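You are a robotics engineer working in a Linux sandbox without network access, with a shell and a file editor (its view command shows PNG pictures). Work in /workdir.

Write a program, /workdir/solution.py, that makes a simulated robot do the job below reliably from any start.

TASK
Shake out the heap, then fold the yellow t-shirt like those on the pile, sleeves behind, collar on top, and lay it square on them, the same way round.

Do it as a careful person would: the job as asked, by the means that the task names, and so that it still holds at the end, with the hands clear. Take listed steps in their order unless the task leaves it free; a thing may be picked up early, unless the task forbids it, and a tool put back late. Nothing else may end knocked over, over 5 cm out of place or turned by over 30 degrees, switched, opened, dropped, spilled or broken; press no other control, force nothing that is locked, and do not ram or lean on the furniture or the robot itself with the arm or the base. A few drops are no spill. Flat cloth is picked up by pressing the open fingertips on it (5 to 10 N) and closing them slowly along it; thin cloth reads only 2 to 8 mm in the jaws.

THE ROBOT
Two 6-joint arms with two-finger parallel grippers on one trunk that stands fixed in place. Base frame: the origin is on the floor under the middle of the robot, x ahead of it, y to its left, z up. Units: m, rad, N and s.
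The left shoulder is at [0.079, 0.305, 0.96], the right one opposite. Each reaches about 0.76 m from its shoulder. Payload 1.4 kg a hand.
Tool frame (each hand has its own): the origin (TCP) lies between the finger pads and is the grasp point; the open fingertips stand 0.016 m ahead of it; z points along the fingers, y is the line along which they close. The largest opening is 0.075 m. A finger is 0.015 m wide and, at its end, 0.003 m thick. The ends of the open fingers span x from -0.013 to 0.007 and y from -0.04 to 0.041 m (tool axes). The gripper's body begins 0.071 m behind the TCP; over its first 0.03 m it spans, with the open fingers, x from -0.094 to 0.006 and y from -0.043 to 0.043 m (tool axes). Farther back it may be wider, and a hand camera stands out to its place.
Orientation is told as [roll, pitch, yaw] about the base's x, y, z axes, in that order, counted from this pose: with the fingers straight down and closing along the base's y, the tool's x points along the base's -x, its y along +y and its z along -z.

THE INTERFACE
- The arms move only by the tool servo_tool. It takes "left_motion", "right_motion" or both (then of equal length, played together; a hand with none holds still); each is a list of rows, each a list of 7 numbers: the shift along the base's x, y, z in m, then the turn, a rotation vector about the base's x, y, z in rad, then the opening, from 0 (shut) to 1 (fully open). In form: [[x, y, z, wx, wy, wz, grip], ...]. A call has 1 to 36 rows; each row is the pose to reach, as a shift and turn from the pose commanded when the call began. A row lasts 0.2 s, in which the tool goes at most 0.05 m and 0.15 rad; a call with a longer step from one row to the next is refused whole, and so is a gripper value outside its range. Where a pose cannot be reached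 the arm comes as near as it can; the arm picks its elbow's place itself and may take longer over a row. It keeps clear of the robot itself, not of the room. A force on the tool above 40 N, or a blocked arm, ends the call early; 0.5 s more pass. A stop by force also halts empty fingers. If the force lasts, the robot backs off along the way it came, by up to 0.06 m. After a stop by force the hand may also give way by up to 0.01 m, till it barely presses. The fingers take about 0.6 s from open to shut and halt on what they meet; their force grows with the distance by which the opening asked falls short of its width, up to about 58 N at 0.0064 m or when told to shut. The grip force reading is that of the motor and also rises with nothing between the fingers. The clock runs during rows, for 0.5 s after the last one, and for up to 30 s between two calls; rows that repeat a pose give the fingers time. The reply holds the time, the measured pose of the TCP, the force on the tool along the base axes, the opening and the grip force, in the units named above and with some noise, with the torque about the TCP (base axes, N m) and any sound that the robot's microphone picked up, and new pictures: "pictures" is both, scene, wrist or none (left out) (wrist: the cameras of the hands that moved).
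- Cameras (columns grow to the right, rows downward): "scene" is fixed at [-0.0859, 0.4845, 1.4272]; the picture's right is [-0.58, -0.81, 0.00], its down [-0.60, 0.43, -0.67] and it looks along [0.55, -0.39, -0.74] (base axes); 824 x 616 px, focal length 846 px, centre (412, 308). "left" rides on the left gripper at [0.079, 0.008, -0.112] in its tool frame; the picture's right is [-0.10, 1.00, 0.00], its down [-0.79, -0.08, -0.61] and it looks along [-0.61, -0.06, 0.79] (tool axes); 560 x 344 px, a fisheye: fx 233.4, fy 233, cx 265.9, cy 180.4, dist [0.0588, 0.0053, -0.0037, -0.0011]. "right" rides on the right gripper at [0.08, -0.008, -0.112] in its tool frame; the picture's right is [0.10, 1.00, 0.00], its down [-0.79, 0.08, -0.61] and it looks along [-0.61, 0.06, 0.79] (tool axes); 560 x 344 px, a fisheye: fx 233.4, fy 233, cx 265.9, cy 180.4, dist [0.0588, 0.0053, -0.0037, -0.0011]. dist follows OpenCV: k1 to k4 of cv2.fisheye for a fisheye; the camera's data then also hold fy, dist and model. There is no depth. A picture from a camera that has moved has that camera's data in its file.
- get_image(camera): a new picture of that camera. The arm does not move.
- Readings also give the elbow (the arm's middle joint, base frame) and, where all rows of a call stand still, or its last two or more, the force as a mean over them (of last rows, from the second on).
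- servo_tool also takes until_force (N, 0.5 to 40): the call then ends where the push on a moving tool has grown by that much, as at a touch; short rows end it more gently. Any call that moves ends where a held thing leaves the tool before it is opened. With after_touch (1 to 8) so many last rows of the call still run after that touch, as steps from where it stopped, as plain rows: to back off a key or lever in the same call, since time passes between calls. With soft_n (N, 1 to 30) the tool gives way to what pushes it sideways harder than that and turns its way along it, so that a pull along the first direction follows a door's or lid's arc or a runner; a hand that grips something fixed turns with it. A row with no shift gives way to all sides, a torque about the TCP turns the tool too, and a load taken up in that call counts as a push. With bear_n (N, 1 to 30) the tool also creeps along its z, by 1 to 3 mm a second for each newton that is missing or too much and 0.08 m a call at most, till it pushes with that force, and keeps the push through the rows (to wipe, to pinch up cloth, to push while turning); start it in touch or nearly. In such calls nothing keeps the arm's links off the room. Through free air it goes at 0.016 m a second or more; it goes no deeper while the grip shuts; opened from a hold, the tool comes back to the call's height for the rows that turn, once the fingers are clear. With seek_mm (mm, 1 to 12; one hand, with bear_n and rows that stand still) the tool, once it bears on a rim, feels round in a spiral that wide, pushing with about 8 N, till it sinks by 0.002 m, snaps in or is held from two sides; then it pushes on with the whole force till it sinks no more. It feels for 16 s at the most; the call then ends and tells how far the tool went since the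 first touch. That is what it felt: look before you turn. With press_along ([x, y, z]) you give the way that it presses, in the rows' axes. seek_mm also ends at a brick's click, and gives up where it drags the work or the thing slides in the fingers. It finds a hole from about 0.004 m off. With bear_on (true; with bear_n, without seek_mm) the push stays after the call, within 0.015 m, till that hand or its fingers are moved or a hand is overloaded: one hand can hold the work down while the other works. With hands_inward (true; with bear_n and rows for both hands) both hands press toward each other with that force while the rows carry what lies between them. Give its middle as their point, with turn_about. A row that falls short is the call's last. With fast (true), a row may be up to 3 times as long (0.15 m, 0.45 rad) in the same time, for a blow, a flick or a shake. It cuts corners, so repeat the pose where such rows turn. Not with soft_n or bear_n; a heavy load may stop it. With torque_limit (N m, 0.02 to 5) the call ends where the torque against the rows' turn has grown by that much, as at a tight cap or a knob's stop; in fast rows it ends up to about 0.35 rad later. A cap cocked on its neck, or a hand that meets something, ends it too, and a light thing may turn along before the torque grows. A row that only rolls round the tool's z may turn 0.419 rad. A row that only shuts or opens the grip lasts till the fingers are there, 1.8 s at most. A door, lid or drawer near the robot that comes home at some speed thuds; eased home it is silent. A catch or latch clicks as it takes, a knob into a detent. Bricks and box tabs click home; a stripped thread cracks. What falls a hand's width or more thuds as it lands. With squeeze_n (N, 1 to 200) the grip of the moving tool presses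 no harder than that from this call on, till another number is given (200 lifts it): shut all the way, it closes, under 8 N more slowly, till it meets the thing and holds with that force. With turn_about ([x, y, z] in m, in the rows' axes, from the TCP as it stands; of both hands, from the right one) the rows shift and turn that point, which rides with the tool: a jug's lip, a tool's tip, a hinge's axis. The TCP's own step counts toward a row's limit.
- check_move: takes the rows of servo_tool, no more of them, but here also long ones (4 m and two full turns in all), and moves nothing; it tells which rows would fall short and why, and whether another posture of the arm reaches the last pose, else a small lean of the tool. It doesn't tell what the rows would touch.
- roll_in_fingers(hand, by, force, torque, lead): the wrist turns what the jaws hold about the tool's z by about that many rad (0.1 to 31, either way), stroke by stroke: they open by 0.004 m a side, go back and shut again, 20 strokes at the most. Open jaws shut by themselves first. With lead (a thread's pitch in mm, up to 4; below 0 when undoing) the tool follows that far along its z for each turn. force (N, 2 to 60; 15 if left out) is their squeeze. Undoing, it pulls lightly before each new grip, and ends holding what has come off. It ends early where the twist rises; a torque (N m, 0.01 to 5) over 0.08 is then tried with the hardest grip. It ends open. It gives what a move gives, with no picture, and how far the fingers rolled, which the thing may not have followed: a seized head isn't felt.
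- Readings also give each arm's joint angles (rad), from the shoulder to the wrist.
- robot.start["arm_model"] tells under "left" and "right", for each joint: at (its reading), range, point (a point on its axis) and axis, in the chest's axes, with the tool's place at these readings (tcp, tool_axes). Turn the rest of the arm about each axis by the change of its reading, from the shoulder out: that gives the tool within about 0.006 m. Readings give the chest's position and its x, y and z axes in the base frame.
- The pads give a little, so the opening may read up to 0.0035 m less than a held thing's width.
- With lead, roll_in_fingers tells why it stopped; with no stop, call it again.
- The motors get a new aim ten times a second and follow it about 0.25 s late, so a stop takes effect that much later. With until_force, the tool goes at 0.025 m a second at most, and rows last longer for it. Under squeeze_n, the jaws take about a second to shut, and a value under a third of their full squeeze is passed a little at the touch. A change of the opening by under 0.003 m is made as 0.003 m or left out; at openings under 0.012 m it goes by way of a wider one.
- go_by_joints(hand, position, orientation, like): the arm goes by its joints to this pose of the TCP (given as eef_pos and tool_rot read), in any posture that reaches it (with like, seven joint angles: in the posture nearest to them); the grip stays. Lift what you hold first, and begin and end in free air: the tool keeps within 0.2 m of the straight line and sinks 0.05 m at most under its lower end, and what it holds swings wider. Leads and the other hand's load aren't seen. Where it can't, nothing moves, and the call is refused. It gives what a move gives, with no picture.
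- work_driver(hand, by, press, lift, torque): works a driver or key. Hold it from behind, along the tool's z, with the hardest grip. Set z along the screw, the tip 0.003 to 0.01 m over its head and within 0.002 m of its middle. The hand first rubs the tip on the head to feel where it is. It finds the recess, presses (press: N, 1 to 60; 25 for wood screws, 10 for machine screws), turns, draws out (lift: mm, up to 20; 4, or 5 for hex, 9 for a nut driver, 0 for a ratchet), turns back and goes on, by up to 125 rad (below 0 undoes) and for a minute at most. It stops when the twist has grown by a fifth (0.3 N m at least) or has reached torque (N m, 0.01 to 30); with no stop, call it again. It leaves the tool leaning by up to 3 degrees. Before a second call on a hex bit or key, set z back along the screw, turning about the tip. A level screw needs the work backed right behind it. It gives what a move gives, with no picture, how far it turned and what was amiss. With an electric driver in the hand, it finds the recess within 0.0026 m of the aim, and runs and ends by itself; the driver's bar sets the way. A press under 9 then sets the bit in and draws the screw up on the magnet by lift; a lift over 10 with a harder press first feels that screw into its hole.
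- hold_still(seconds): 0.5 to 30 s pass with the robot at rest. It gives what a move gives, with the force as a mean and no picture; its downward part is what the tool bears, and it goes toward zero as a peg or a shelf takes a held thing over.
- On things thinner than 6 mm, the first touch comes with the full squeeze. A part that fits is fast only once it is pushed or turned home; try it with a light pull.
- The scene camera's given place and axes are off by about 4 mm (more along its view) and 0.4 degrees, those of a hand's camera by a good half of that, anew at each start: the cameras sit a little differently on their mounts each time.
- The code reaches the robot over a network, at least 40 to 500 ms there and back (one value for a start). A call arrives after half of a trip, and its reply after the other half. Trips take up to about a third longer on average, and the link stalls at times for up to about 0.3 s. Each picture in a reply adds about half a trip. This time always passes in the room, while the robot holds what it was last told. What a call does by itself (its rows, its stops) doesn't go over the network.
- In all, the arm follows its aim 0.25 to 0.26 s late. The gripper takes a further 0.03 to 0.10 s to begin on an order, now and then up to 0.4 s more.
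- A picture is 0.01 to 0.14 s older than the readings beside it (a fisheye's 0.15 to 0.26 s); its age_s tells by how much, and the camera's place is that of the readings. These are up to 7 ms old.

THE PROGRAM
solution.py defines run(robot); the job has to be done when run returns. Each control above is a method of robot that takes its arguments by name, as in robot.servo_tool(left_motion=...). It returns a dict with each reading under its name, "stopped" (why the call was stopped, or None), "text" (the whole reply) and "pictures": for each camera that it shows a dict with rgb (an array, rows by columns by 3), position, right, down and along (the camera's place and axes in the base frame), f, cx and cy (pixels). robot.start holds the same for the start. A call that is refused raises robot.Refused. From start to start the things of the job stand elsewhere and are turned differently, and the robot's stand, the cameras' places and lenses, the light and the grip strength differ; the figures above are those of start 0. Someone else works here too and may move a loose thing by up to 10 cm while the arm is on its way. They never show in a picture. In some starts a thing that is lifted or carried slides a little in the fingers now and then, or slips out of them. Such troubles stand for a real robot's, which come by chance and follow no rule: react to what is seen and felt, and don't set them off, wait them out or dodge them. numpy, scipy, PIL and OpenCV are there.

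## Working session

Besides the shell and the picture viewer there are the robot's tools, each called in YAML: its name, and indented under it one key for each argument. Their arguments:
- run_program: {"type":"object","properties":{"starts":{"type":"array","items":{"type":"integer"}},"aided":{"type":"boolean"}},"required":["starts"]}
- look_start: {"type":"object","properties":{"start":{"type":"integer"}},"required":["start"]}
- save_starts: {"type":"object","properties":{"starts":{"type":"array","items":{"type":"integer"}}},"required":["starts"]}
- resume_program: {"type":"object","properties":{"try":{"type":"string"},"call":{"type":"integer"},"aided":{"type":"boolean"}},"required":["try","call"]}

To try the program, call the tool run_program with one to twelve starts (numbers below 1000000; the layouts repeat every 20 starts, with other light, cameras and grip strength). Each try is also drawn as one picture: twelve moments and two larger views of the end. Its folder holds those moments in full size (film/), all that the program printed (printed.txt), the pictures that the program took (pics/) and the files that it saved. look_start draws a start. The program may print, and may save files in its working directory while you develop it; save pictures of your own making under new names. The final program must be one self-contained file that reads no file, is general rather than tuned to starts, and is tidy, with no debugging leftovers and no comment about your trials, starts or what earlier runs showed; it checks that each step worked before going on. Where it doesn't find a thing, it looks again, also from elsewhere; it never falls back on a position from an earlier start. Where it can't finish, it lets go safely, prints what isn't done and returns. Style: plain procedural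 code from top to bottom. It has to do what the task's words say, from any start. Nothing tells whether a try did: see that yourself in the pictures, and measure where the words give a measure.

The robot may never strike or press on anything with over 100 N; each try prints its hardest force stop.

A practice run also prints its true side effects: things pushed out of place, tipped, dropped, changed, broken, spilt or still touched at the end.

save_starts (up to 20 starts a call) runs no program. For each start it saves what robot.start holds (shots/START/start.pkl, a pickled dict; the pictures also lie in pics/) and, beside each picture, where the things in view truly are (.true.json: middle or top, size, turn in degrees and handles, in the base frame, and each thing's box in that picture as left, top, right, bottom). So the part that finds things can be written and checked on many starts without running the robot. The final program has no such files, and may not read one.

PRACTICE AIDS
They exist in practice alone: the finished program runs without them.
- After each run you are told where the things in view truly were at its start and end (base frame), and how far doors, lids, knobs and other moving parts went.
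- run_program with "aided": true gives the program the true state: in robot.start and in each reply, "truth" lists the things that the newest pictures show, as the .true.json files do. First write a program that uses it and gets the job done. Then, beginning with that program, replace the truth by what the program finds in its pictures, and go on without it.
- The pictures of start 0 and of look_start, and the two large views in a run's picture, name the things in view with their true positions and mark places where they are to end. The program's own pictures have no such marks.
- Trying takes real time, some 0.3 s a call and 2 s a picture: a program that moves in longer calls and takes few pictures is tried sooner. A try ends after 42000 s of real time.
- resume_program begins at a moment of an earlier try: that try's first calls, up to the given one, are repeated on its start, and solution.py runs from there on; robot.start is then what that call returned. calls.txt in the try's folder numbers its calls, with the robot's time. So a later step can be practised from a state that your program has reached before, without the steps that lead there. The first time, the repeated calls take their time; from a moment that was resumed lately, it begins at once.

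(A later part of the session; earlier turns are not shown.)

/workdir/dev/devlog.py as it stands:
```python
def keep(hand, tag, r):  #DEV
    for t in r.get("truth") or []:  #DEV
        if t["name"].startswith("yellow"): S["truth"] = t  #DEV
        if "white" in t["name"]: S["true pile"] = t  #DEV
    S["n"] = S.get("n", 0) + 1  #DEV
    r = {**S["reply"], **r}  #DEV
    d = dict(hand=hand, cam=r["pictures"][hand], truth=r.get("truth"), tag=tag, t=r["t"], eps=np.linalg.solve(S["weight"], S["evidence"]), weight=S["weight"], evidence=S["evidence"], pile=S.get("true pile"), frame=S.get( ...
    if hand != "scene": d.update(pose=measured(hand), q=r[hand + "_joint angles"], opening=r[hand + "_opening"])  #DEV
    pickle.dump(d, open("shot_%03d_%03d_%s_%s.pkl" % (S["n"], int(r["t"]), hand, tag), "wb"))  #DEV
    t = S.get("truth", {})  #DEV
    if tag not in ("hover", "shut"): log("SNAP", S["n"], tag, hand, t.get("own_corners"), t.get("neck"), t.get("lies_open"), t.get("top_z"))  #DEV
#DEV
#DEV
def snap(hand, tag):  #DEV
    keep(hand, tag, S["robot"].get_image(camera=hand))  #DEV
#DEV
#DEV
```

```bash
cd /workdir; ls; ls dev runs; wc -l dev/m*.py dev/devlog.py; cat dev/mk.sh; cat dev/m1.py
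```

```text
dev
pics
runs
shots
solution.py
start0
view
dev:
act2.py
base.py
devlog.py
fake.py
fake2.py
geo.py
lib.py
lib2.py
m1.py
m2.py
m3.py
m4.py
mk.sh
mont.py
motion.py
near.py
old
pack.py
raw.py
shapes.py
tops.py
tow.py
vision.py

runs:
002_start1
003_start0
004_start15
005_start11
005_start12
005_start14
005_start15
006_start0
006_start1
006_start12
006_start15
006_start17
006_start3
006_start7
006_start9
007_start0
007_start10
007_start11
007_start12
007_start13
007_start14
007_start16
007_start17
007_start19
007_start2
007_start6
007_start9
008_start10
009_start10
010_start0
010_start10
010_start11
010_start12
010_start13
010_start14
010_start16
010_start17
011_start10
012_start10
013_start10
014_start10
015_start10
  329 dev/m1.py
  227 dev/m2.py
  160 dev/m3.py
  347 dev/m4.py
   19 dev/mont.py
  148 dev/motion.py
   17 dev/devlog.py
 1247 total
#!/bin/bash
cd /workdir/dev; f=""; for n in m1 m2 devlog m3 m4 "$@"; do f="$f $n.py"; done; cat $f > ../solution.py
"""Shakes out the yellow t-shirt, folds it and lays it on the pile.

The shirt is lifted, shaken and laid out until it lies flat on its front. Both sides are folded
onto its back and the hem onto the shoulders. It is then turned over and drawn onto the pile.
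"""
import itertools
import math
import pickle  #DEV
import time  #DEV

import cv2
import numpy as np
from scipy.optimize import least_squares
from scipy.spatial.transform import Rotation
np.set_printoptions(precision=3, suppress=True, linewidth=200)  #DEV

# The robot
HANDS = ("left", "right")
BASE = {"left": np.array([0.06, 0.3, 0.96]), "right": np.array([0.06, -0.3, 0.96])}
LOW = np.array([-2.5, -1.5, 0.06, -1.51, -1.5, -2.03])
HIGH = np.array([2.5, 2.03, 3.03, 1.51, 1.5, 2.03])
UP = np.array([0.0, 0.0, 1.0])
DOWN = np.diag([-1.0, 1.0, -1.0])
TOOL = np.array([0.044, 0.0, 0.1663])
WIDEST = 0.075
BEAM = (np.array([-0.14, -0.44, 0.79]), np.array([0.14, 0.44, 0.85]))
TIPS = np.array([[0.007, 0, 0.016], [-0.013, 0, 0.016]])
HULL = np.array([[x, y, -0.071] for x in (-0.094, 0.006) for y in (-0.055, 0, 0.055)]
                + [[x, y, -0.035] for x in (-0.045, 0.007) for y in (-0.05, 0, 0.05)]
                + [[x, y, z] for x in (0.062, 0.1) for y in (-0.022, 0.022) for z in (-0.095, -0.13)])
FINGER = np.array([[0.008, -0.001, 0.018], [0.008, 0.005, 0.018], [-0.014, -0.001, 0.018], [-0.014, 0.005, 0.018],
                   [0.008, -0.001, -0.065], [0.008, 0.03, -0.045], [0.008, 0.03, -0.065], [-0.07, -0.001, -0.05],
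                   [-0.07, 0.03, -0.05]])
PALM = np.array([[x, y, z] for x in (0.008, -0.02, -0.09) for y in (-0.046, 0.046) for z in (-0.06, -0.085)])
LOOKOUT = np.array([-0.12, -0.04, 1.02, 1.38, -0.07, -1.88])
LEANS = sorted(itertools.product(np.arange(-2, 2, 0.08), repeat=2), key=np.linalg.norm)[:1400]

# The table and the shirts
TABLE_Z = 0.74
PILE_Z = 0.782
SHIRT_WIDTH, SHIRT_LENGTH = 0.31, 0.425
FOLDED_WIDTH, FOLDED_LENGTH = 0.189, 0.229
PRINT_OFFSET = 0.035

# The map of the table as seen from above
CELL = 0.002
CORNER = np.array([-0.25, -0.25])
GRID = np.stack(np.meshgrid(np.arange(-0.25, 0.95, CELL), np.arange(-0.25, 1.1, CELL)), -1)

S = {}


class Trouble(Exception):
    """A step did not work."""


def log(*a):  #DEV
    with open("log.txt", "a") as f:  #DEV
        print(*a, file=f)  #DEV
#DEV
#DEV
# ---------------------------------------------------------------- geometry

def rot(v):
    return cv2.Rodrigues(np.asarray(v, float))[0]


def rotvec(R):
    return Rotation.from_matrix(R).as_rotvec()


def norm(v):
    return np.linalg.norm(v, axis=-1)


def unit(v):
    return np.asarray(v, float) / (norm(v) + 1e-12)


def wrap(a):
    return (a + np.pi) % (2 * np.pi) - np.pi


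def at(xy, z):
    return np.array([xy[0], xy[1], z])


def heading(a):
    return np.stack([np.cos(a), np.sin(a)], -1)


def bearing(v):
    return math.atan2(v[1], v[0])


def left_of(v):
    return np.stack([-v[..., 1], v[..., 0]], -1)


def local(points, frame):
    """A frame is an origin and a direction; gives how far the points lie to its left and along it."""
    return (points - frame[0]) @ np.array([left_of(frame[1]), frame[1]]).T


def world(points, frame):
    return frame[0] + np.asarray(points) @ np.array([left_of(frame[1]), frame[1]])


def off_pile(points, pile):
    """How far the points lie outside of the pile's edges."""
    return norm(np.maximum(np.abs(local(points, pile)) - [FOLDED_WIDTH / 2, FOLDED_LENGTH / 2], 0))


# ---------------------------------------------------------------- the arms

def forward(hand, q):
    out = at(heading(q[0]), 0)
    a = q[1] + q[2] + q[3]
    upper, fore, last, across = (math.sin(b) * out + math.cos(b) * UP
                                 for b in (q[1], q[1] + q[2] - 0.24, a, a + np.pi / 2))
    wrist = BASE[hand] + 0.02 * out + 0.264 * upper + 0.2522 * fore + 0.074 * last
    R = np.column_stack([across, np.cross(UP, out), last]) @ rot([-q[4], 0, 0]) @ rot([0, 0, q[5]])
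    return wrist + R @ TOOL, R


def inverse(hand, p, R):
    """The joint angles for a pose, whatever their ranges."""
    w = p - R @ TOOL - BASE[hand]
    az = bearing(w)
    out, side = at(heading(az), 0), at(heading(az + np.pi / 2), 0)
    a = math.atan2(R[:, 2] @ out, R[2, 2])
    if a < -0.6:
        a += 2 * np.pi
    across = math.cos(a) * out - math.sin(a) * UP
    r, h = w @ out - 0.02 - 0.074 * math.sin(a), w[2] - 0.074 * math.cos(a)
    c = min(1, max(-1, (r * r + h * h - 0.264 ** 2 - 0.2522 ** 2) / (2 * 0.264 * 0.2522)))
    bend = math.acos(c)
    first = math.atan2(r, h) - math.atan2(0.2522 * math.sin(bend), 0.264 + 0.2522 * c)
    return np.array([az, first, bend + 0.24, a - first - bend - 0.24, math.asin(min(1, max(-1, R[:, 2] @ side))),
                     math.atan2(-(across @ R[:, 1]), across @ R[:, 0])])


def azimuth(hand, p):
    return bearing(p[:2] - BASE[hand][:2])


def posed(yaw, lean):
    """The tool turned by yaw, its fingers leaning toward the level vector lean by its length."""
    return rot([lean[1], -lean[0], 0]) @ rot(yaw * UP) @ DOWN


def split(R):
    """The yaw and the lean of an orientation."""
    lean = unit(R[:2, 2]) * math.acos(np.clip(-R[2, 2], -1, 1))
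    return bearing((rot([-lean[1], lean[0], 0]) @ R @ DOWN)[:, 0]), lean


def allowed(hand, p, R, floor=TABLE_Z, slack=0.0):
    """Whether the arm reaches the pose with the gripper clear of the table and the robot."""
    q = inverse(hand, p, R)
    if q[2] < 0.38 + 3 * slack or np.any(q < LOW + slack) or np.any(q > HIGH - slack):
        return False
    hull = p + HULL @ R.T
    gap = np.maximum(np.maximum(BEAM[0] - hull, hull - BEAM[1]), 0)
    return (hull[:, 2].min() > floor + 0.012 and norm(gap).min() > 0.012
            and norm(hull[:, :2] - BASE[hand][:2]).min() > 0.075)


def clearance(poses):
    """About how much room is left between the two arms."""
    parts = []
    for hand, (p, R) in poses.items():
        q = inverse(hand, p, R)
        elbow = BASE[hand] + at((0.02 + 0.264 * math.sin(q[1])) * heading(q[0]), 0.264 * math.cos(q[1]))
        joints = [BASE[hand], elbow, p - R @ TOOL, p + R @ [-0.044, 0, -0.09]]
        links = np.vstack([np.linspace(a, b, 10) for a, b in zip(joints, joints[1:])])
        parts.append((np.vstack([links, p + HULL @ R.T]), np.r_[[0.035] * len(links), [0] * len(HULL)]))
    (a, thick_a), (b, thick_b) = parts
    return (norm(a[:, None] - b) - thick_a[:, None] - thick_b).min()


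def pose_at(hand, p, yaw, lean=(0, 0)):
    """A pose at p, or else just above it, with the yaw and the lean nearest to those wished."""
    az = azimuth(hand, p)
    yaw = az + np.clip(wrap(yaw - az), -1.8, 1.8)
    for rise in np.arange(0, 0.1, 0.015):
        for extra in LEANS:
            R = posed(yaw, np.add(lean, extra))
            if allowed(hand, p + rise * UP, R, slack=0.01):
                return p + rise * UP, R
    raise Trouble("a place is out of reach")


def turned_yaw(hand, p, turn):
    """The yaw at p for a hand that turns by so much on its way there, as far as its wrist allows."""
    here, R = measured(hand)
    roll = wrap(split(R)[0] - azimuth(hand, here)) + turn + azimuth(hand, here) - azimuth(hand, p)
    return azimuth(hand, p) + np.clip(roll, -1.8, 1.8)


def lifted(hand, pose, rise):
    return pose_at(hand, pose[0] + rise * UP, *split(pose[1]))


def stance(hand, spot, way, opening, z, lean=(0, 0), roll=0.0):
    """The pose with one fingertip on the spot and the other one behind it, as nearly along way as can be."""
    best = None
    az = azimuth(hand, spot)
    for off, flip in itertools.product(np.arange(-1.4, 1.41, 0.1), (0, np.pi)):
        axis = heading(bearing(way) + off)
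        yaw = az + wrap(bearing(axis) + np.pi / 2 + flip - az)
        wish = heading(yaw) @ lean
        for tilt in sorted(np.arange(-0.8, 0.81, 0.05), key=lambda t: abs(t - wish)):
            cost = abs(off) + 0.6 * abs(tilt - wish) + 0.15 * abs(yaw - az - roll)
            if best and cost >= best[0]:
                break
            R = posed(yaw, tilt * heading(yaw))
            tips = TIPS @ R.T
            lowest = np.average(tips, 0, np.exp(-(tips[:, 2] - tips[:, 2].min()) / 0.004))
            p = at(spot - opening / 2 * axis - lowest[:2], z - tips[:, 2].min())
            if (allowed(hand, p, R, slack=0.02) and allowed(hand, p + 0.04 * UP, R)
                    and allowed(hand, p + 0.02 * R[:, 2] + at(opening / 2 * axis, 0), R, floor=0)):
                best = (cost, p, R, axis)
                break
    return best and best[1:]


def measured(hand):
    reply = S["reply"]
    return np.array(reply[hand + "_eef_pos"]), Rotation.from_euler("xyz", reply[hand + "_tool_rot"]).as_matrix() @ DOWN


def fingertips(hand):
    p, R = measured(hand)
    return p + 0.016 * R[:, 2]


def holds(hand):
    return S["grip"][hand] == 0 and 0.0012 < S["reply"][hand + "_opening"] < 0.035


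def play(paths, **options):
    """paths: hand -> rows of place, orientation and grip."""
    count = max(map(len, paths.values()))
    paths = {h: [(*measured(h), None)] + rows + rows[-1:] * (count - len(rows)) for h, rows in paths.items()}
    for i in range(0, count, 36):
        motions = {}
        for h, rows in paths.items():
            p0, R0, _ = rows[i]
            motions[h + "_motion"] = [[*map(float, p - p0), *map(float, rotvec(R @ R0.T)), float(g)]
                                      for p, R, g in rows[i + 1:i + 37]]
            S["grip"][h] = motions[h + "_motion"][-1][-1]
        t0 = time.time()  #DEV
        try:
            S["reply"] = S["robot"].servo_tool(**motions, **options)
        except S["robot"].Refused as refusal:
            raise Trouble(f"a move was refused: {refusal}")
        for h, rows in paths.items():  #DEV
            r, m, (p, R, g) = S["reply"], measured(h), rows[i + 1:i + 37][-1]  #DEV
            log("  t=%.1f (%.0fs)" % (r["t"], time.time() - t0), h, "to", p, "err", m[0] - p, rotvec(m[1] @ R.T), "F", r[h + "_force"], "open", r[h + "_opening"], r["stopped"] or "", [v for k, v in r.items() if k.startswith(h + " hand")] or "", r.get("sound", ""))  #DEV
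        if S["reply"]["stopped"]:
            raise Trouble(f"a move was stopped: {S['reply']['stopped']}")


def line(a, b, grip, step=0.04, least=1):
    turn = rotvec(b[1] @ a[1].T)
    n = max(least, math.ceil(norm(b[0] - a[0]) / step), math.ceil(norm(turn) / 0.13))
    return [(a[0] + (b[0] - a[0]) * k / n, rot(turn * k / n) @ a[1], grip) for k in range(1, n + 1)]


def into_rows(paths, grip, step):
    """Cuts finely drawn paths of equal length into the rows of a move."""
    costs = [[max(norm(b[0] - a[0]) / step, norm(rotvec(b[1] @ a[1].T)) / 0.14, 1e-6) for a, b in zip(path, path[1:])]
             for path in paths.values()]
    clock = np.concatenate([[0], np.cumsum(np.max(costs, 0))])
    marks = np.interp(np.linspace(0, clock[-1], math.ceil(clock[-1]) + 1)[1:], clock, np.arange(len(clock)))
    rows = {h: [] for h in paths}
    for (h, path), mark in itertools.product(paths.items(), marks):
        i = min(int(mark), len(path) - 2)
        (p, R), (p1, R1) = path[i:i + 2]
        rows[h].append((p + (p1 - p) * (mark - i), rot(rotvec(R1 @ R.T) * (mark - i)) @ R, grip))
    return rows


def swing(hand, goal, grip):
    """Rows that take an empty hand to the goal by its joints."""
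    start = measured(hand)
    joints = np.linspace(inverse(hand, *start), inverse(hand, *goal), 25)[1:-1]
    return into_rows({hand: [start] + [forward(hand, q) for q in joints] + [goal]}, grip, 0.047)[hand]


def carry_path(hand, points, R_end, counts):
    """Poses through the points that lean outward as far as the arm needs."""
    p0, R0 = measured(hand)
    (yaw0, lean0), (yaw1, lean1) = split(R0), split(R_end)
    yaw0 = azimuth(hand, p0) + wrap(yaw0 - azimuth(hand, p0))
    yaw1 = azimuth(hand, points[-1]) + wrap(yaw1 - azimuth(hand, points[-1]))
    legs = [np.linspace(a, b, n + 1)[1:] for a, b, n in zip([p0] + points, points, counts)]
    places = np.vstack([p0] + legs)
    outward = np.array([azimuth(hand, p) for p in places])
    yaws = np.clip(np.linspace(yaw0, yaw1, len(places)), outward - 1.9, outward + 1.9)
    leans = np.linspace(lean0, lean1, len(places))
    needs = [0]
    for p, yaw, lean, out in zip(places[1:], yaws[1:], leans[1:], heading(outward[1:])):
        fitting = (e + 0.03 * (e > 0) for e in np.arange(0, 2.1, 0.04) if allowed(hand, p, posed(yaw, lean + e * out)))
        needs.append(next(fitting, needs[-1]))
    gone = np.concatenate([[0], np.cumsum(norm(np.diff(places, axis=0)))])
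    path = [(p0, R0)]
    for p, yaw, lean, out, need, s in list(zip(places, yaws, leans, heading(outward), needs, gone))[1:]:
        early = min(np.max(needs - 3 * np.abs(gone - s)), 6 * s, 6 * (gone[-1] - s))
        R = posed(yaw, lean + max(early, need) * out)
        path.append((p, R if allowed(hand, p, R) else posed(yaw, lean + need * out)))
    return path


def move_held(rows, **options):
    play(rows, **options)
    if not all(map(holds, rows)):
        raise Trouble("the shirt slipped out of the fingers")


def carry(plans, step=0.047):
    """plans: hand -> (places on the way, last pose). The hands pass their places together."""
    points = {h: [*via, end[0]] for h, (via, end) in plans.items()}
    legs = np.max([norm(np.diff([measured(h)[0]] + points[h], axis=0)) for h in plans], 0)
    counts = np.maximum(np.ceil(legs / 0.012).astype(int), 2)
    move_held(into_rows({h: carry_path(h, points[h], end[1], counts) for h, (_, end) in plans.items()}, 0, step))
```

```bash
cd /workdir; cat dev/m2.py; cat dev/devlog.py
```

```text
# ---------------------------------------------------------------- seeing

def cells(xy):
    return (np.asarray(xy) - CORNER) / CELL


def disc(radius):
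    size = 2 * round(radius / CELL) + 1
    return cv2.getStructuringElement(cv2.MORPH_ELLIPSE, (size, size))


def grown(mask, radius):
    return cv2.dilate(mask.astype(np.uint8), disc(radius)) > 0


def sample(image, points):
    where = cells(points).astype(np.float32)
    return cv2.remap(image.astype(np.float32), where[..., 0], where[..., 1], cv2.INTER_LINEAR)


def project(cam, points, widest=1.08):
    x, y, z = np.moveaxis((points - cam["position"]) @ cam["axes"], -1, 0)
    r = np.hypot(x, y) + 1e-9
    a = np.arctan2(r, z)
    bent = np.where(a < widest, a * np.polyval([*cam["dist"][::-1], 1], a * a), 50) / r
    return np.stack([cam["cx"] + cam["f"] * bent * x, cam["cy"] + cam["fy"] * bent * y], -1)


def picture(hand, tag=""):
    """A new picture from the hand's camera, with the gripper blacked out."""
    reply = S["robot"].get_image(camera=hand)
    keep(hand, tag, reply)  #DEV
    cam = dict(reply["pictures"][hand])
    p, R = measured(hand)
    cam.update(rgb=np.maximum(cam["rgb"], 1), position=np.array(cam["position"]), tcp=p,
               axes=np.column_stack([cam["right"], cam["down"], cam["along"]]))
    finger = FINGER + [0, S["reply"][hand + "_opening"] / 2, 0]
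    for part in (finger, finger * [1, -1, 1], PALM):
        cv2.fillConvexPoly(cam["rgb"], cv2.convexHull(np.int32(project(cam, p + part @ R.T, 3))), (0, 0, 0))
    return cam


def from_above(cam, z, turn=(0, 0, 0)):
    """The picture as a map, if all lay at the height z and the hand were off by turn (camera axes)."""
    points = (np.dstack([GRID, np.full(GRID.shape[:2], z)]) - cam["tcp"]) @ rot(cam["axes"] @ turn) + cam["tcp"]
    pixels = project(cam, points).astype(np.float32)
    top = cv2.remap(cam["rgb"], pixels[..., 0], pixels[..., 1], cv2.INTER_LINEAR)
    return top * ~grown(top.max(-1) == 0, CELL)[..., None]


def colours(top):
    """Masks of the yellow cloth, the bare wood, the blue print and pale things."""
    rgb = cv2.GaussianBlur(top.astype(np.float32), (0, 0), 0.8) + 4
    red, green = np.log(rgb[..., 0] / rgb[..., 1]), np.log(rgb[..., 1] / rgb[..., 2])
    score = green - 2 * red
    lit = (rgb.max(-1) > 28) & (top.max(-1) > 0)
    warm = lit & (red > 0.14) & (green > 0.18) & (score < 0.15)
    cast, warmth = -0.15, 0.7
    if warm.sum() > 500:
        cast, warmth = np.clip(np.median(score[warm]), -0.35, 0.05), np.median((red + green)[warm])
    sure = lit & (score > cast + 0.45) & (green > 0.6)
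    margin = np.clip(0.36 * (np.median(score[sure]) - cast), 0.22, 0.45) if sure.sum() > 100 else 0.35
    yellow = lit & (score > cast + margin) & (green > 0.42) & (red > -0.1)
    blue = lit & (red < -0.2) & (green < 0.25) & (rgb[..., 1] > 50)
    pale = lit & ~blue & (red + green < warmth - 0.33) & (rgb[..., 1] > 70)
    return dict(yellow=yellow, blue=blue, pale=pale, wood=lit & ~yellow & ~pale & (red > 0.14) & (green > 0.18))


def largest(mask):
    """The outline of the mask's largest patch, and the patch with its holes filled."""
    mask = cv2.morphologyEx(mask.astype(np.uint8), cv2.MORPH_OPEN, disc(0.003))
    found = cv2.findContours(mask, cv2.RETR_EXTERNAL, cv2.CHAIN_APPROX_NONE)[0]
    if not found:
        return np.zeros((0, 2)), mask > 0
    best = max(found, key=cv2.contourArea)
    return best[:, 0] * CELL + CORNER, cv2.drawContours(np.zeros_like(mask), [best], -1, 1, -1) > 0


def read_view(cams, z):
    """A map from pictures of the lookout posture, with the shirt's patch and outline."""
    turn = np.linalg.solve(S["weight"], S["evidence"])
    top = from_above(cams[0], z, turn)
    for cam in cams[1:]:
        top = np.where(top.any(-1, keepdims=True), top, from_above(cam, z, turn))
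    view = dict(colours(top), cam=cams[0], z=z, turn=turn, unseen=~top.any(-1))
    view["top"] = top  #DEV
    patch = largest(view["yellow"])[1]
    view["outline"], view["patch"] = largest(view["yellow"] | (view["blue"] & grown(patch, 0.02)))
    return view


def shift_of(view, cam, xy, reach):
    """How far the cloth round xy lies in a close picture from where the view has it, and how well the two agree."""
    close = colours(from_above(cam, view["z"]))
    steps = np.arange(-0.11, 0.111, CELL)
    wider = np.arange(-0.11 - reach, 0.111 + reach, CELL)
    window, area = (np.stack(np.meshgrid(s, s), -1) for s in (steps, wider))
    votes = sample(close["yellow"] | close["blue"], xy + window) - sample(close["wood"], xy + window)
    votes *= np.exp(-0.5 * (norm(window) / 0.05) ** 2).astype(np.float32)
    fit = cv2.matchTemplate(2 * sample(view["patch"], xy + area) - 1, votes, cv2.TM_CCORR)
    shifts = window[0, 0] - area[:fit.shape[0], :fit.shape[1]]
    best = np.unravel_index(np.argmax(fit - 200 * (norm(shifts) / reach) ** 2), fit.shape)
    return shifts[best], fit[best] / (np.abs(votes).sum() + 1)


def learn(view, xy, shift, doubt):
    """Refines the estimate of how far the hand is really turned in the lookout posture."""
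    cam, point = view["cam"], at(xy, view["z"])
    ray = point - cam["position"]
    moves = np.cross(cam["axes"].T, point - cam["tcp"])
    J = (moves - np.outer(moves[:, 2] / ray[2], ray))[:, :2].T
    S["weight"] = S["weight"] + J.T @ J / doubt ** 2
    S["evidence"] = S["evidence"] + J.T @ (shift + J @ view["turn"]) / doubt ** 2


def share(mask, frame, across, along):
    """The part of a rectangle in the frame that the mask covers."""
    return sample(mask, world(np.stack(np.meshgrid(np.linspace(*across, 40), np.linspace(*along, 40)), -1), frame)).mean()


def find_tips(view):
    """The corners and ends of the cloth, sharpest first: place, the way into the cloth, and bluntness."""
    outline, kernel = view["outline"], disc(0.035).astype(np.float32)
    blunt = sample(cv2.filter2D(view["patch"].astype(np.float32), -1, kernel / kernel.sum()), outline[None])[0]
    cloth = GRID[view["patch"]]
    tips = []
    for i in np.argsort(blunt):
        near = norm(outline - outline[i]) < 0.025
        if (blunt[i] < 0.42 or not tips) and blunt[i] <= blunt[near].min() and all(norm(outline[i] - t[0]) > 0.02 for t in tips):
            tips.append((outline[i], unit(cloth[norm(cloth - outline[i]) < 0.05].mean(0) - outline[i]), blunt[i]))
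    return tips


def find_hem(view, tips):
    """The frame on the middle of the hem that points into the shirt, and the hem's width; or None."""
    best, patch = None, view["patch"]
    for (right, _, blunt_right), (left, _, blunt_left) in itertools.permutations(tips, 2):
        half = norm(left - right) / 2
        if not 0.115 < half < 0.175:
            continue
        frame = ((left + right) / 2, -left_of(unit(left - right)))
        middle = (0.03 - half, half - 0.03)
        body = share(patch, frame, middle, (0.025, 0.13)) - share(patch, frame, (-half, half), (-0.06, -0.02))
        straight = share(patch, frame, middle, (0.003, 0.015)) - share(patch, frame, middle, (-0.015, -0.003))
        beside = max(share(patch, frame, (s * (half + 0.025), s * (half + 0.06)), (-0.03, 0.12)) for s in (1, -1))
        score = body + 0.3 * straight - 0.6 * beside - 3 * abs(2 * half - SHIRT_WIDTH) - max(blunt_left, blunt_right)
        if body > 0.5: log("   hem?", right, left, "score %.2f body %.2f straight %.2f beside %.2f width %.3f" % (score, body, straight, beside, 2 * half))  #DEV
        if body > 0.85 and score > (best[0] if best else 0.66):
            best = (score, frame, 2 * half)
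    return best and best[1:]


def square_up(view, frame, sides):
    """Fits the frame to the hem and to the given sides of the shirt."""
    for window in (0.04, 0.025, 0.015):
        u, w = local(view["outline"], frame).T
        rows, gaps = [[1, 0, 0], [0, 1, 0], [0, 0, 0.5]], [0, 0, 0]
        for i in np.flatnonzero((np.abs(u) < 0.08 + 0.02 * len(sides)) & (np.abs(w) < window)):
            rows.append([0, 1, -u[i]])
            gaps.append(w[i])
        for side in sides:
            for i in np.flatnonzero((np.abs(u - side * SHIRT_WIDTH / 2) < window) & (w > 0.03) & (w < 0.21)):
                rows.append([1, 0, w[i]])
                gaps.append(u[i] - side * SHIRT_WIDTH / 2)
        across, along, turn = np.linalg.lstsq(np.array(rows), np.array(gaps), rcond=None)[0]
        frame = (world([across, along], frame), heading(bearing(frame[1]) + turn))
    return frame


def outermost(view, frame, side, along):
    """The point of the outline that lies farthest out on one side, within a stretch of the frame."""
    u, w = local(view["outline"], frame).T
    inside = (w > along[0]) & (w < along[1])
    if not inside.any():
        raise Trouble("the shirt is not where it lay")
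    far = np.max(side * u[inside])
    return np.array([side * far, np.median(w[inside & (side * u > far - 0.005)])])


def ends_at(view, frame, across):
    """Where the cloth begins and ends along the frame, on a line parallel to it."""
    u, w = local(view["outline"], frame).T
    w = w[np.abs(u - across) < 0.008]
    if not len(w):
        raise Trouble("the shirt is not where it lay")
    return w.min(), w.max()


def print_of(view, cloth):
    """The middle and the area of the blue print that lies on the given cloth."""
    count, labels, stats, middles = cv2.connectedComponentsWithStats(view["blue"].astype(np.uint8))
    for i in 1 + np.argsort(-stats[1:, cv2.CC_STAT_AREA])[:6]:
        blob = labels == i
        if cloth[grown(blob, 0.016) & ~grown(blob, 0.008)].mean() > 0.6:
            return middles[i] * CELL + CORNER, stats[i, cv2.CC_STAT_AREA] * CELL ** 2
    return None, 0.0


def fit_folded(votes, guesses, reach):
    """The frame, near one of the guesses, of the folded shirt's rectangle that takes in the most votes."""
    steps = np.arange(-0.13 - reach, 0.13 + reach, CELL)
    window = np.stack(np.meshgrid(steps, steps), -1)
    size = tuple(2 * round(s / 2 / CELL) + 1 for s in (FOLDED_WIDTH, FOLDED_LENGTH))
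    best = None
    for guess in guesses:
        score = cv2.GaussianBlur(cv2.blur(sample(votes, world(window, guess)), size), (0, 0), 3)
        score -= 0.01 * (norm(window) / reach) ** 2 + (norm(window) > reach)
        i = np.unravel_index(score.argmax(), score.shape)
        if best is None or score[i] > best[0]:
            best = (score[i], (world(window[i], guess), guess[1]))
    return best


def find_folded(view, colour):
    """The frame on the middle of a folded shirt of that colour that points to its collar; or None."""
    spot, area = print_of(view, view[colour])
    if area < 0.001:
        return None
    votes = (view[colour] | view["blue"]) * 1.0 - view["wood"]
    ways = heading(np.radians(np.arange(0, 360, 6)))
    _, frame = fit_folded(votes, [(spot + PRINT_OFFSET * way, way) for way in ways], 0.02)
    ways = heading(bearing(frame[1]) + np.radians(np.arange(-6, 6.1, 0.5)))
    score, frame = fit_folded(votes, [(frame[0], way) for way in ways], 0.03)
    log("FOLDED", colour, frame, "score %.2f print" % score, local(spot, frame), area)  #DEV
    return frame if score > 0.6 else None


def keep(hand, tag, r):  #DEV
    for t in r.get("truth") or []:  #DEV
        if t["name"].startswith("yellow"): S["truth"] = t  #DEV
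        if "white" in t["name"]: S["true pile"] = t  #DEV
    S["n"] = S.get("n", 0) + 1  #DEV
    r = {**S["reply"], **r}  #DEV
    d = dict(hand=hand, cam=r["pictures"][hand], truth=r.get("truth"), tag=tag, t=r["t"], eps=np.linalg.solve(S["weight"], S["evidence"]), weight=S["weight"], evidence=S["evidence"], pile=S.get("true pile"), frame=S.get("frame"))  #DEV
    if hand != "scene": d.update(pose=measured(hand), q=r[hand + "_joint angles"], opening=r[hand + "_opening"])  #DEV
    pickle.dump(d, open("shot_%03d_%03d_%s_%s.pkl" % (S["n"], int(r["t"]), hand, tag), "wb"))  #DEV
    t = S.get("truth", {})  #DEV
    if tag not in ("hover", "shut"): log("SNAP", S["n"], tag, hand, t.get("own_corners"), t.get("neck"), t.get("lies_open"), t.get("top_z"))  #DEV
#DEV
#DEV
def snap(hand, tag):  #DEV
    keep(hand, tag, S["robot"].get_image(camera=hand))  #DEV
#DEV
#DEV
```

```bash
cd /workdir; cat dev/m3.py
```

```text
# ---------------------------------------------------------------- looking and handling

def parking():
    return {"right": swing("right", pose_at("right", np.array([0.6, -0.2, 0.98]), 0.2, (0.3, 0.1)), 0.1)}


def look(spin, tag=""):
    """A picture from the left arm's lookout posture, turned by spin, with the right arm out of the way."""
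    play({"left": swing("left", forward("left", LOOKOUT + [spin, 0, 0, 0, 0, 0]), 0.1), **parking()})
    return picture("left", tag)


def spin_for(xy):
    return float(np.clip(azimuth("left", xy) + 0.25, 0, 2.1))


def overview(tag, z=TABLE_Z + 0.004, spin=0.0):
    """A map with the whole shirt on it, from as many sides as that takes."""
    cams = []
    for extra in (0, 0.4, -0.35, 0.9, 1.6):
        cams.append(look(min(spin + extra, 2.3), tag if not cams else "more"))
        view = read_view(cams, z)
        found = view["patch"].sum() * CELL ** 2 > 0.01
        if found and (len(cams) > 2 or not (grown(view["patch"], 0.006) & view["unseen"]).any()):
            return view
    raise Trouble("the shirt is not to be seen")


def ground(xy):
    return PILE_Z if S["pile"] and off_pile(xy, S["pile"]) < 0.01 else TABLE_Z


def pinch(view, grasps, opening=0.04, bite=0.022, lean=0.0, rolls=None, doubt=0.01):
    """grasps: hand -> (a point on the cloth's edge, the way into the cloth). Gives each hand's correction of the view."""
    grip = opening / WIDEST
    middle = np.mean([edge for edge, _ in grasps.values()], 0)
    shifts = {h: np.zeros(2) for h in grasps}

    def stance_of(h):
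        edge, way = grasps[h]
        spot = edge + shifts[h] + bite * way
        found = stance(h, spot, way, opening, ground(spot), lean * unit(middle - edge), rolls[h] if rolls else 0)
        if not found:
            raise Trouble("the shirt's edge is out of reach")
        return found

    rows = {}
    for h in grasps:
        pose = stance_of(h)[:2]
        high = lifted(h, pose, 0.11)
        rows[h] = swing(h, high, grip) + line(high, lifted(h, pose, 0.06), grip, 0.03)
        log("PINCH", h, grasps[h], split(pose[1]))  #DEV
    play(rows)
    for h, (edge, _) in grasps.items():
        shifts[h], agreement = shift_of(view, picture(h, "hover"), edge, 0.08)
        log("shift", h, shifts[h], "agree %.2f" % agreement)  #DEV
        if norm(shifts[h]) > 0.025:
            play({h: line(measured(h), lifted(h, stance_of(h)[:2], 0.06), grip)})
            shifts[h], agreement = shift_of(view, picture(h, "hover"), edge, 0.08)
            log("shift again", h, shifts[h], "agree %.2f" % agreement)  #DEV
        if agreement < 0.5:
            raise Trouble("the shirt is not where it lay")
        learn(view, edge, shifts[h], doubt if h == "left" else 2 * doubt)
    log("eps", np.linalg.solve(S["weight"], S["evidence"]))  #DEV
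    empty = list(grasps)
    for press in (5, 7, 9):
        rows = {}
        for h in empty:
            # The finger behind the edge goes a little lower and scoops the cloth toward the other one.
            p, R, axis = stance_of(h)
            dipped = rot(0.04 * np.cross(at(axis, 0), UP)) @ R
            near = p + 0.016 * (R - dipped)[:, 2] + 0.008 * UP
            rows[h] = line(measured(h), (near, dipped), grip, least=3) + [(near, dipped, grip)] * 4
            rows[h] += [(near + at(axis, 0) * opening / 2 * min(1, f + 0.25), dipped, grip * (1 - f))
                        for f in (0.25, 0.5, 0.75, 1)]
        count = max(map(len, rows.values()))
        play({h: r[:1] * (count - len(r)) + r for h, r in rows.items()}, bear_n=press)
        empty = [h for h in empty if not holds(h)]
        if not empty:
            return shifts
        log("EMPTY", empty)  #DEV
        for h in empty: snap(h, "empty")  #DEV
        play({h: line(measured(h), lifted(h, measured(h), 0.04), grip, least=3) for h in empty})
        bite += 0.008
    raise Trouble("the fingers got no hold on the shirt")


def release(hands, away=(0, 0), opening=0.035):
    rows, grip = {}, opening / WIDEST
    for h in hands:
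        p, R = measured(h)
        out = pose_at(h, p - (0.025 + 0.04 * norm(R[:2, 2])) * R[:, 2] + at(away, 0), *split(R))
        rows[h] = [(p + k * 0.001 * UP, R, grip) for k in (1, 2, 3)]
        rows[h] += line(rows[h][-1], out, grip, 0.02) + line(out, lifted(h, out, 0.08), grip)
    play(rows)


def let_go():
    """Puts down what the hands still hold and takes them up from the table."""
    for _ in range(3):
        try:
            high = [h for h in HANDS if holds(h) and fingertips(h)[2] > ground(fingertips(h)[:2]) + 0.08]
            plans = {}
            for h in high:
                p, R = measured(h)
                xy = [max(p[0], 0.26), p[1]] if p[1] < 0.5 else p[:2]
                plans[h] = ([], pose_at(h, at(xy, ground(xy) + 0.05), split(R)[0]))
            if plans:
                carry(plans)
            busy = [h for h in HANDS if S["grip"][h] == 0 or fingertips(h)[2] < TABLE_Z + 0.09]
            if busy:
                release(busy)
            return
        except Trouble as trouble:
            print("While letting go:", trouble)
    play({h: [(*measured(h), 0.5)] * 3 for h in HANDS})


def lay(tops, ends):
    """Lifts the shirt to the tops, shakes it there and draws it out over the table to the ends."""
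    hands = list(tops)

    def yaw_for(h, places):
        if len(hands) == 1:
            return 0.0
        now = measured("left")[0] - measured("right")[0]
        return turned_yaw(h, places[h], wrap(bearing(places["left"] - places["right"]) - bearing(now)))

    drag = np.mean([ends[h] - tops[h][:2] for h in hands], 0)
    high = {h: pose_at(h, tops[h], yaw_for(h, tops)) for h in hands}
    low = {h: pose_at(h, at(ends[h], TABLE_Z + 0.028), yaw_for(h, ends), -0.5 * unit(drag)) for h in hands}
    carry({h: ([measured(h)[0] + 0.1 * UP], high[h]) for h in hands})
    jerk = at(0.06 * unit(drag), -0.1)
    move_held({h: [(p + k * jerk, R, 0) for k in (1, 1, 0, 0, 1, 1, 0, 0, 0)] for h, (p, R) in high.items()}, fast=True)
    snap("scene", "hang")  #DEV
    carry({h: ([at(tops[h], TABLE_Z + 0.028 + 0.9 * norm(drag))], low[h]) for h in hands})
    return unit(drag)


def both(middle, across, span):
    """Places for the two hands, span apart on a line in the direction across."""
    reach = np.zeros(len(middle))
    reach[:2] = span / 2 * heading(across)
    return {"left": middle + reach, "right": middle - reach}


def turn_over(hands, move, rise=0.8, height=0.016, lean=0.6, step=0.03):
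    """Carries the held edge in an arc by move and ends at that height over where it lay."""
    plans, way = {}, unit(move)
    for h in hands:
        R, tip = measured(h)[1], fingertips(h)
        yaw, tilt = split(R)
        kept = tilt - (tilt @ way) * way if len(hands) > 1 else np.zeros(2)
        R_end = pose_at(h, tip + at(move, height + 0.016), yaw, kept - lean * way)[1]
        points = [tip + at((1 - math.cos(a)) / 2 * move, rise * norm(move) / 2 * math.sin(a) + height * a / np.pi)
                  - 0.016 * unit(R[:, 2] + (R_end - R)[:, 2] * a / np.pi) for a in np.linspace(0, np.pi, 7)[1:]]
        plans[h] = (points[:-1], pose_at(h, points[-1], yaw, split(R_end)[1]))
    carry(plans, step)
```

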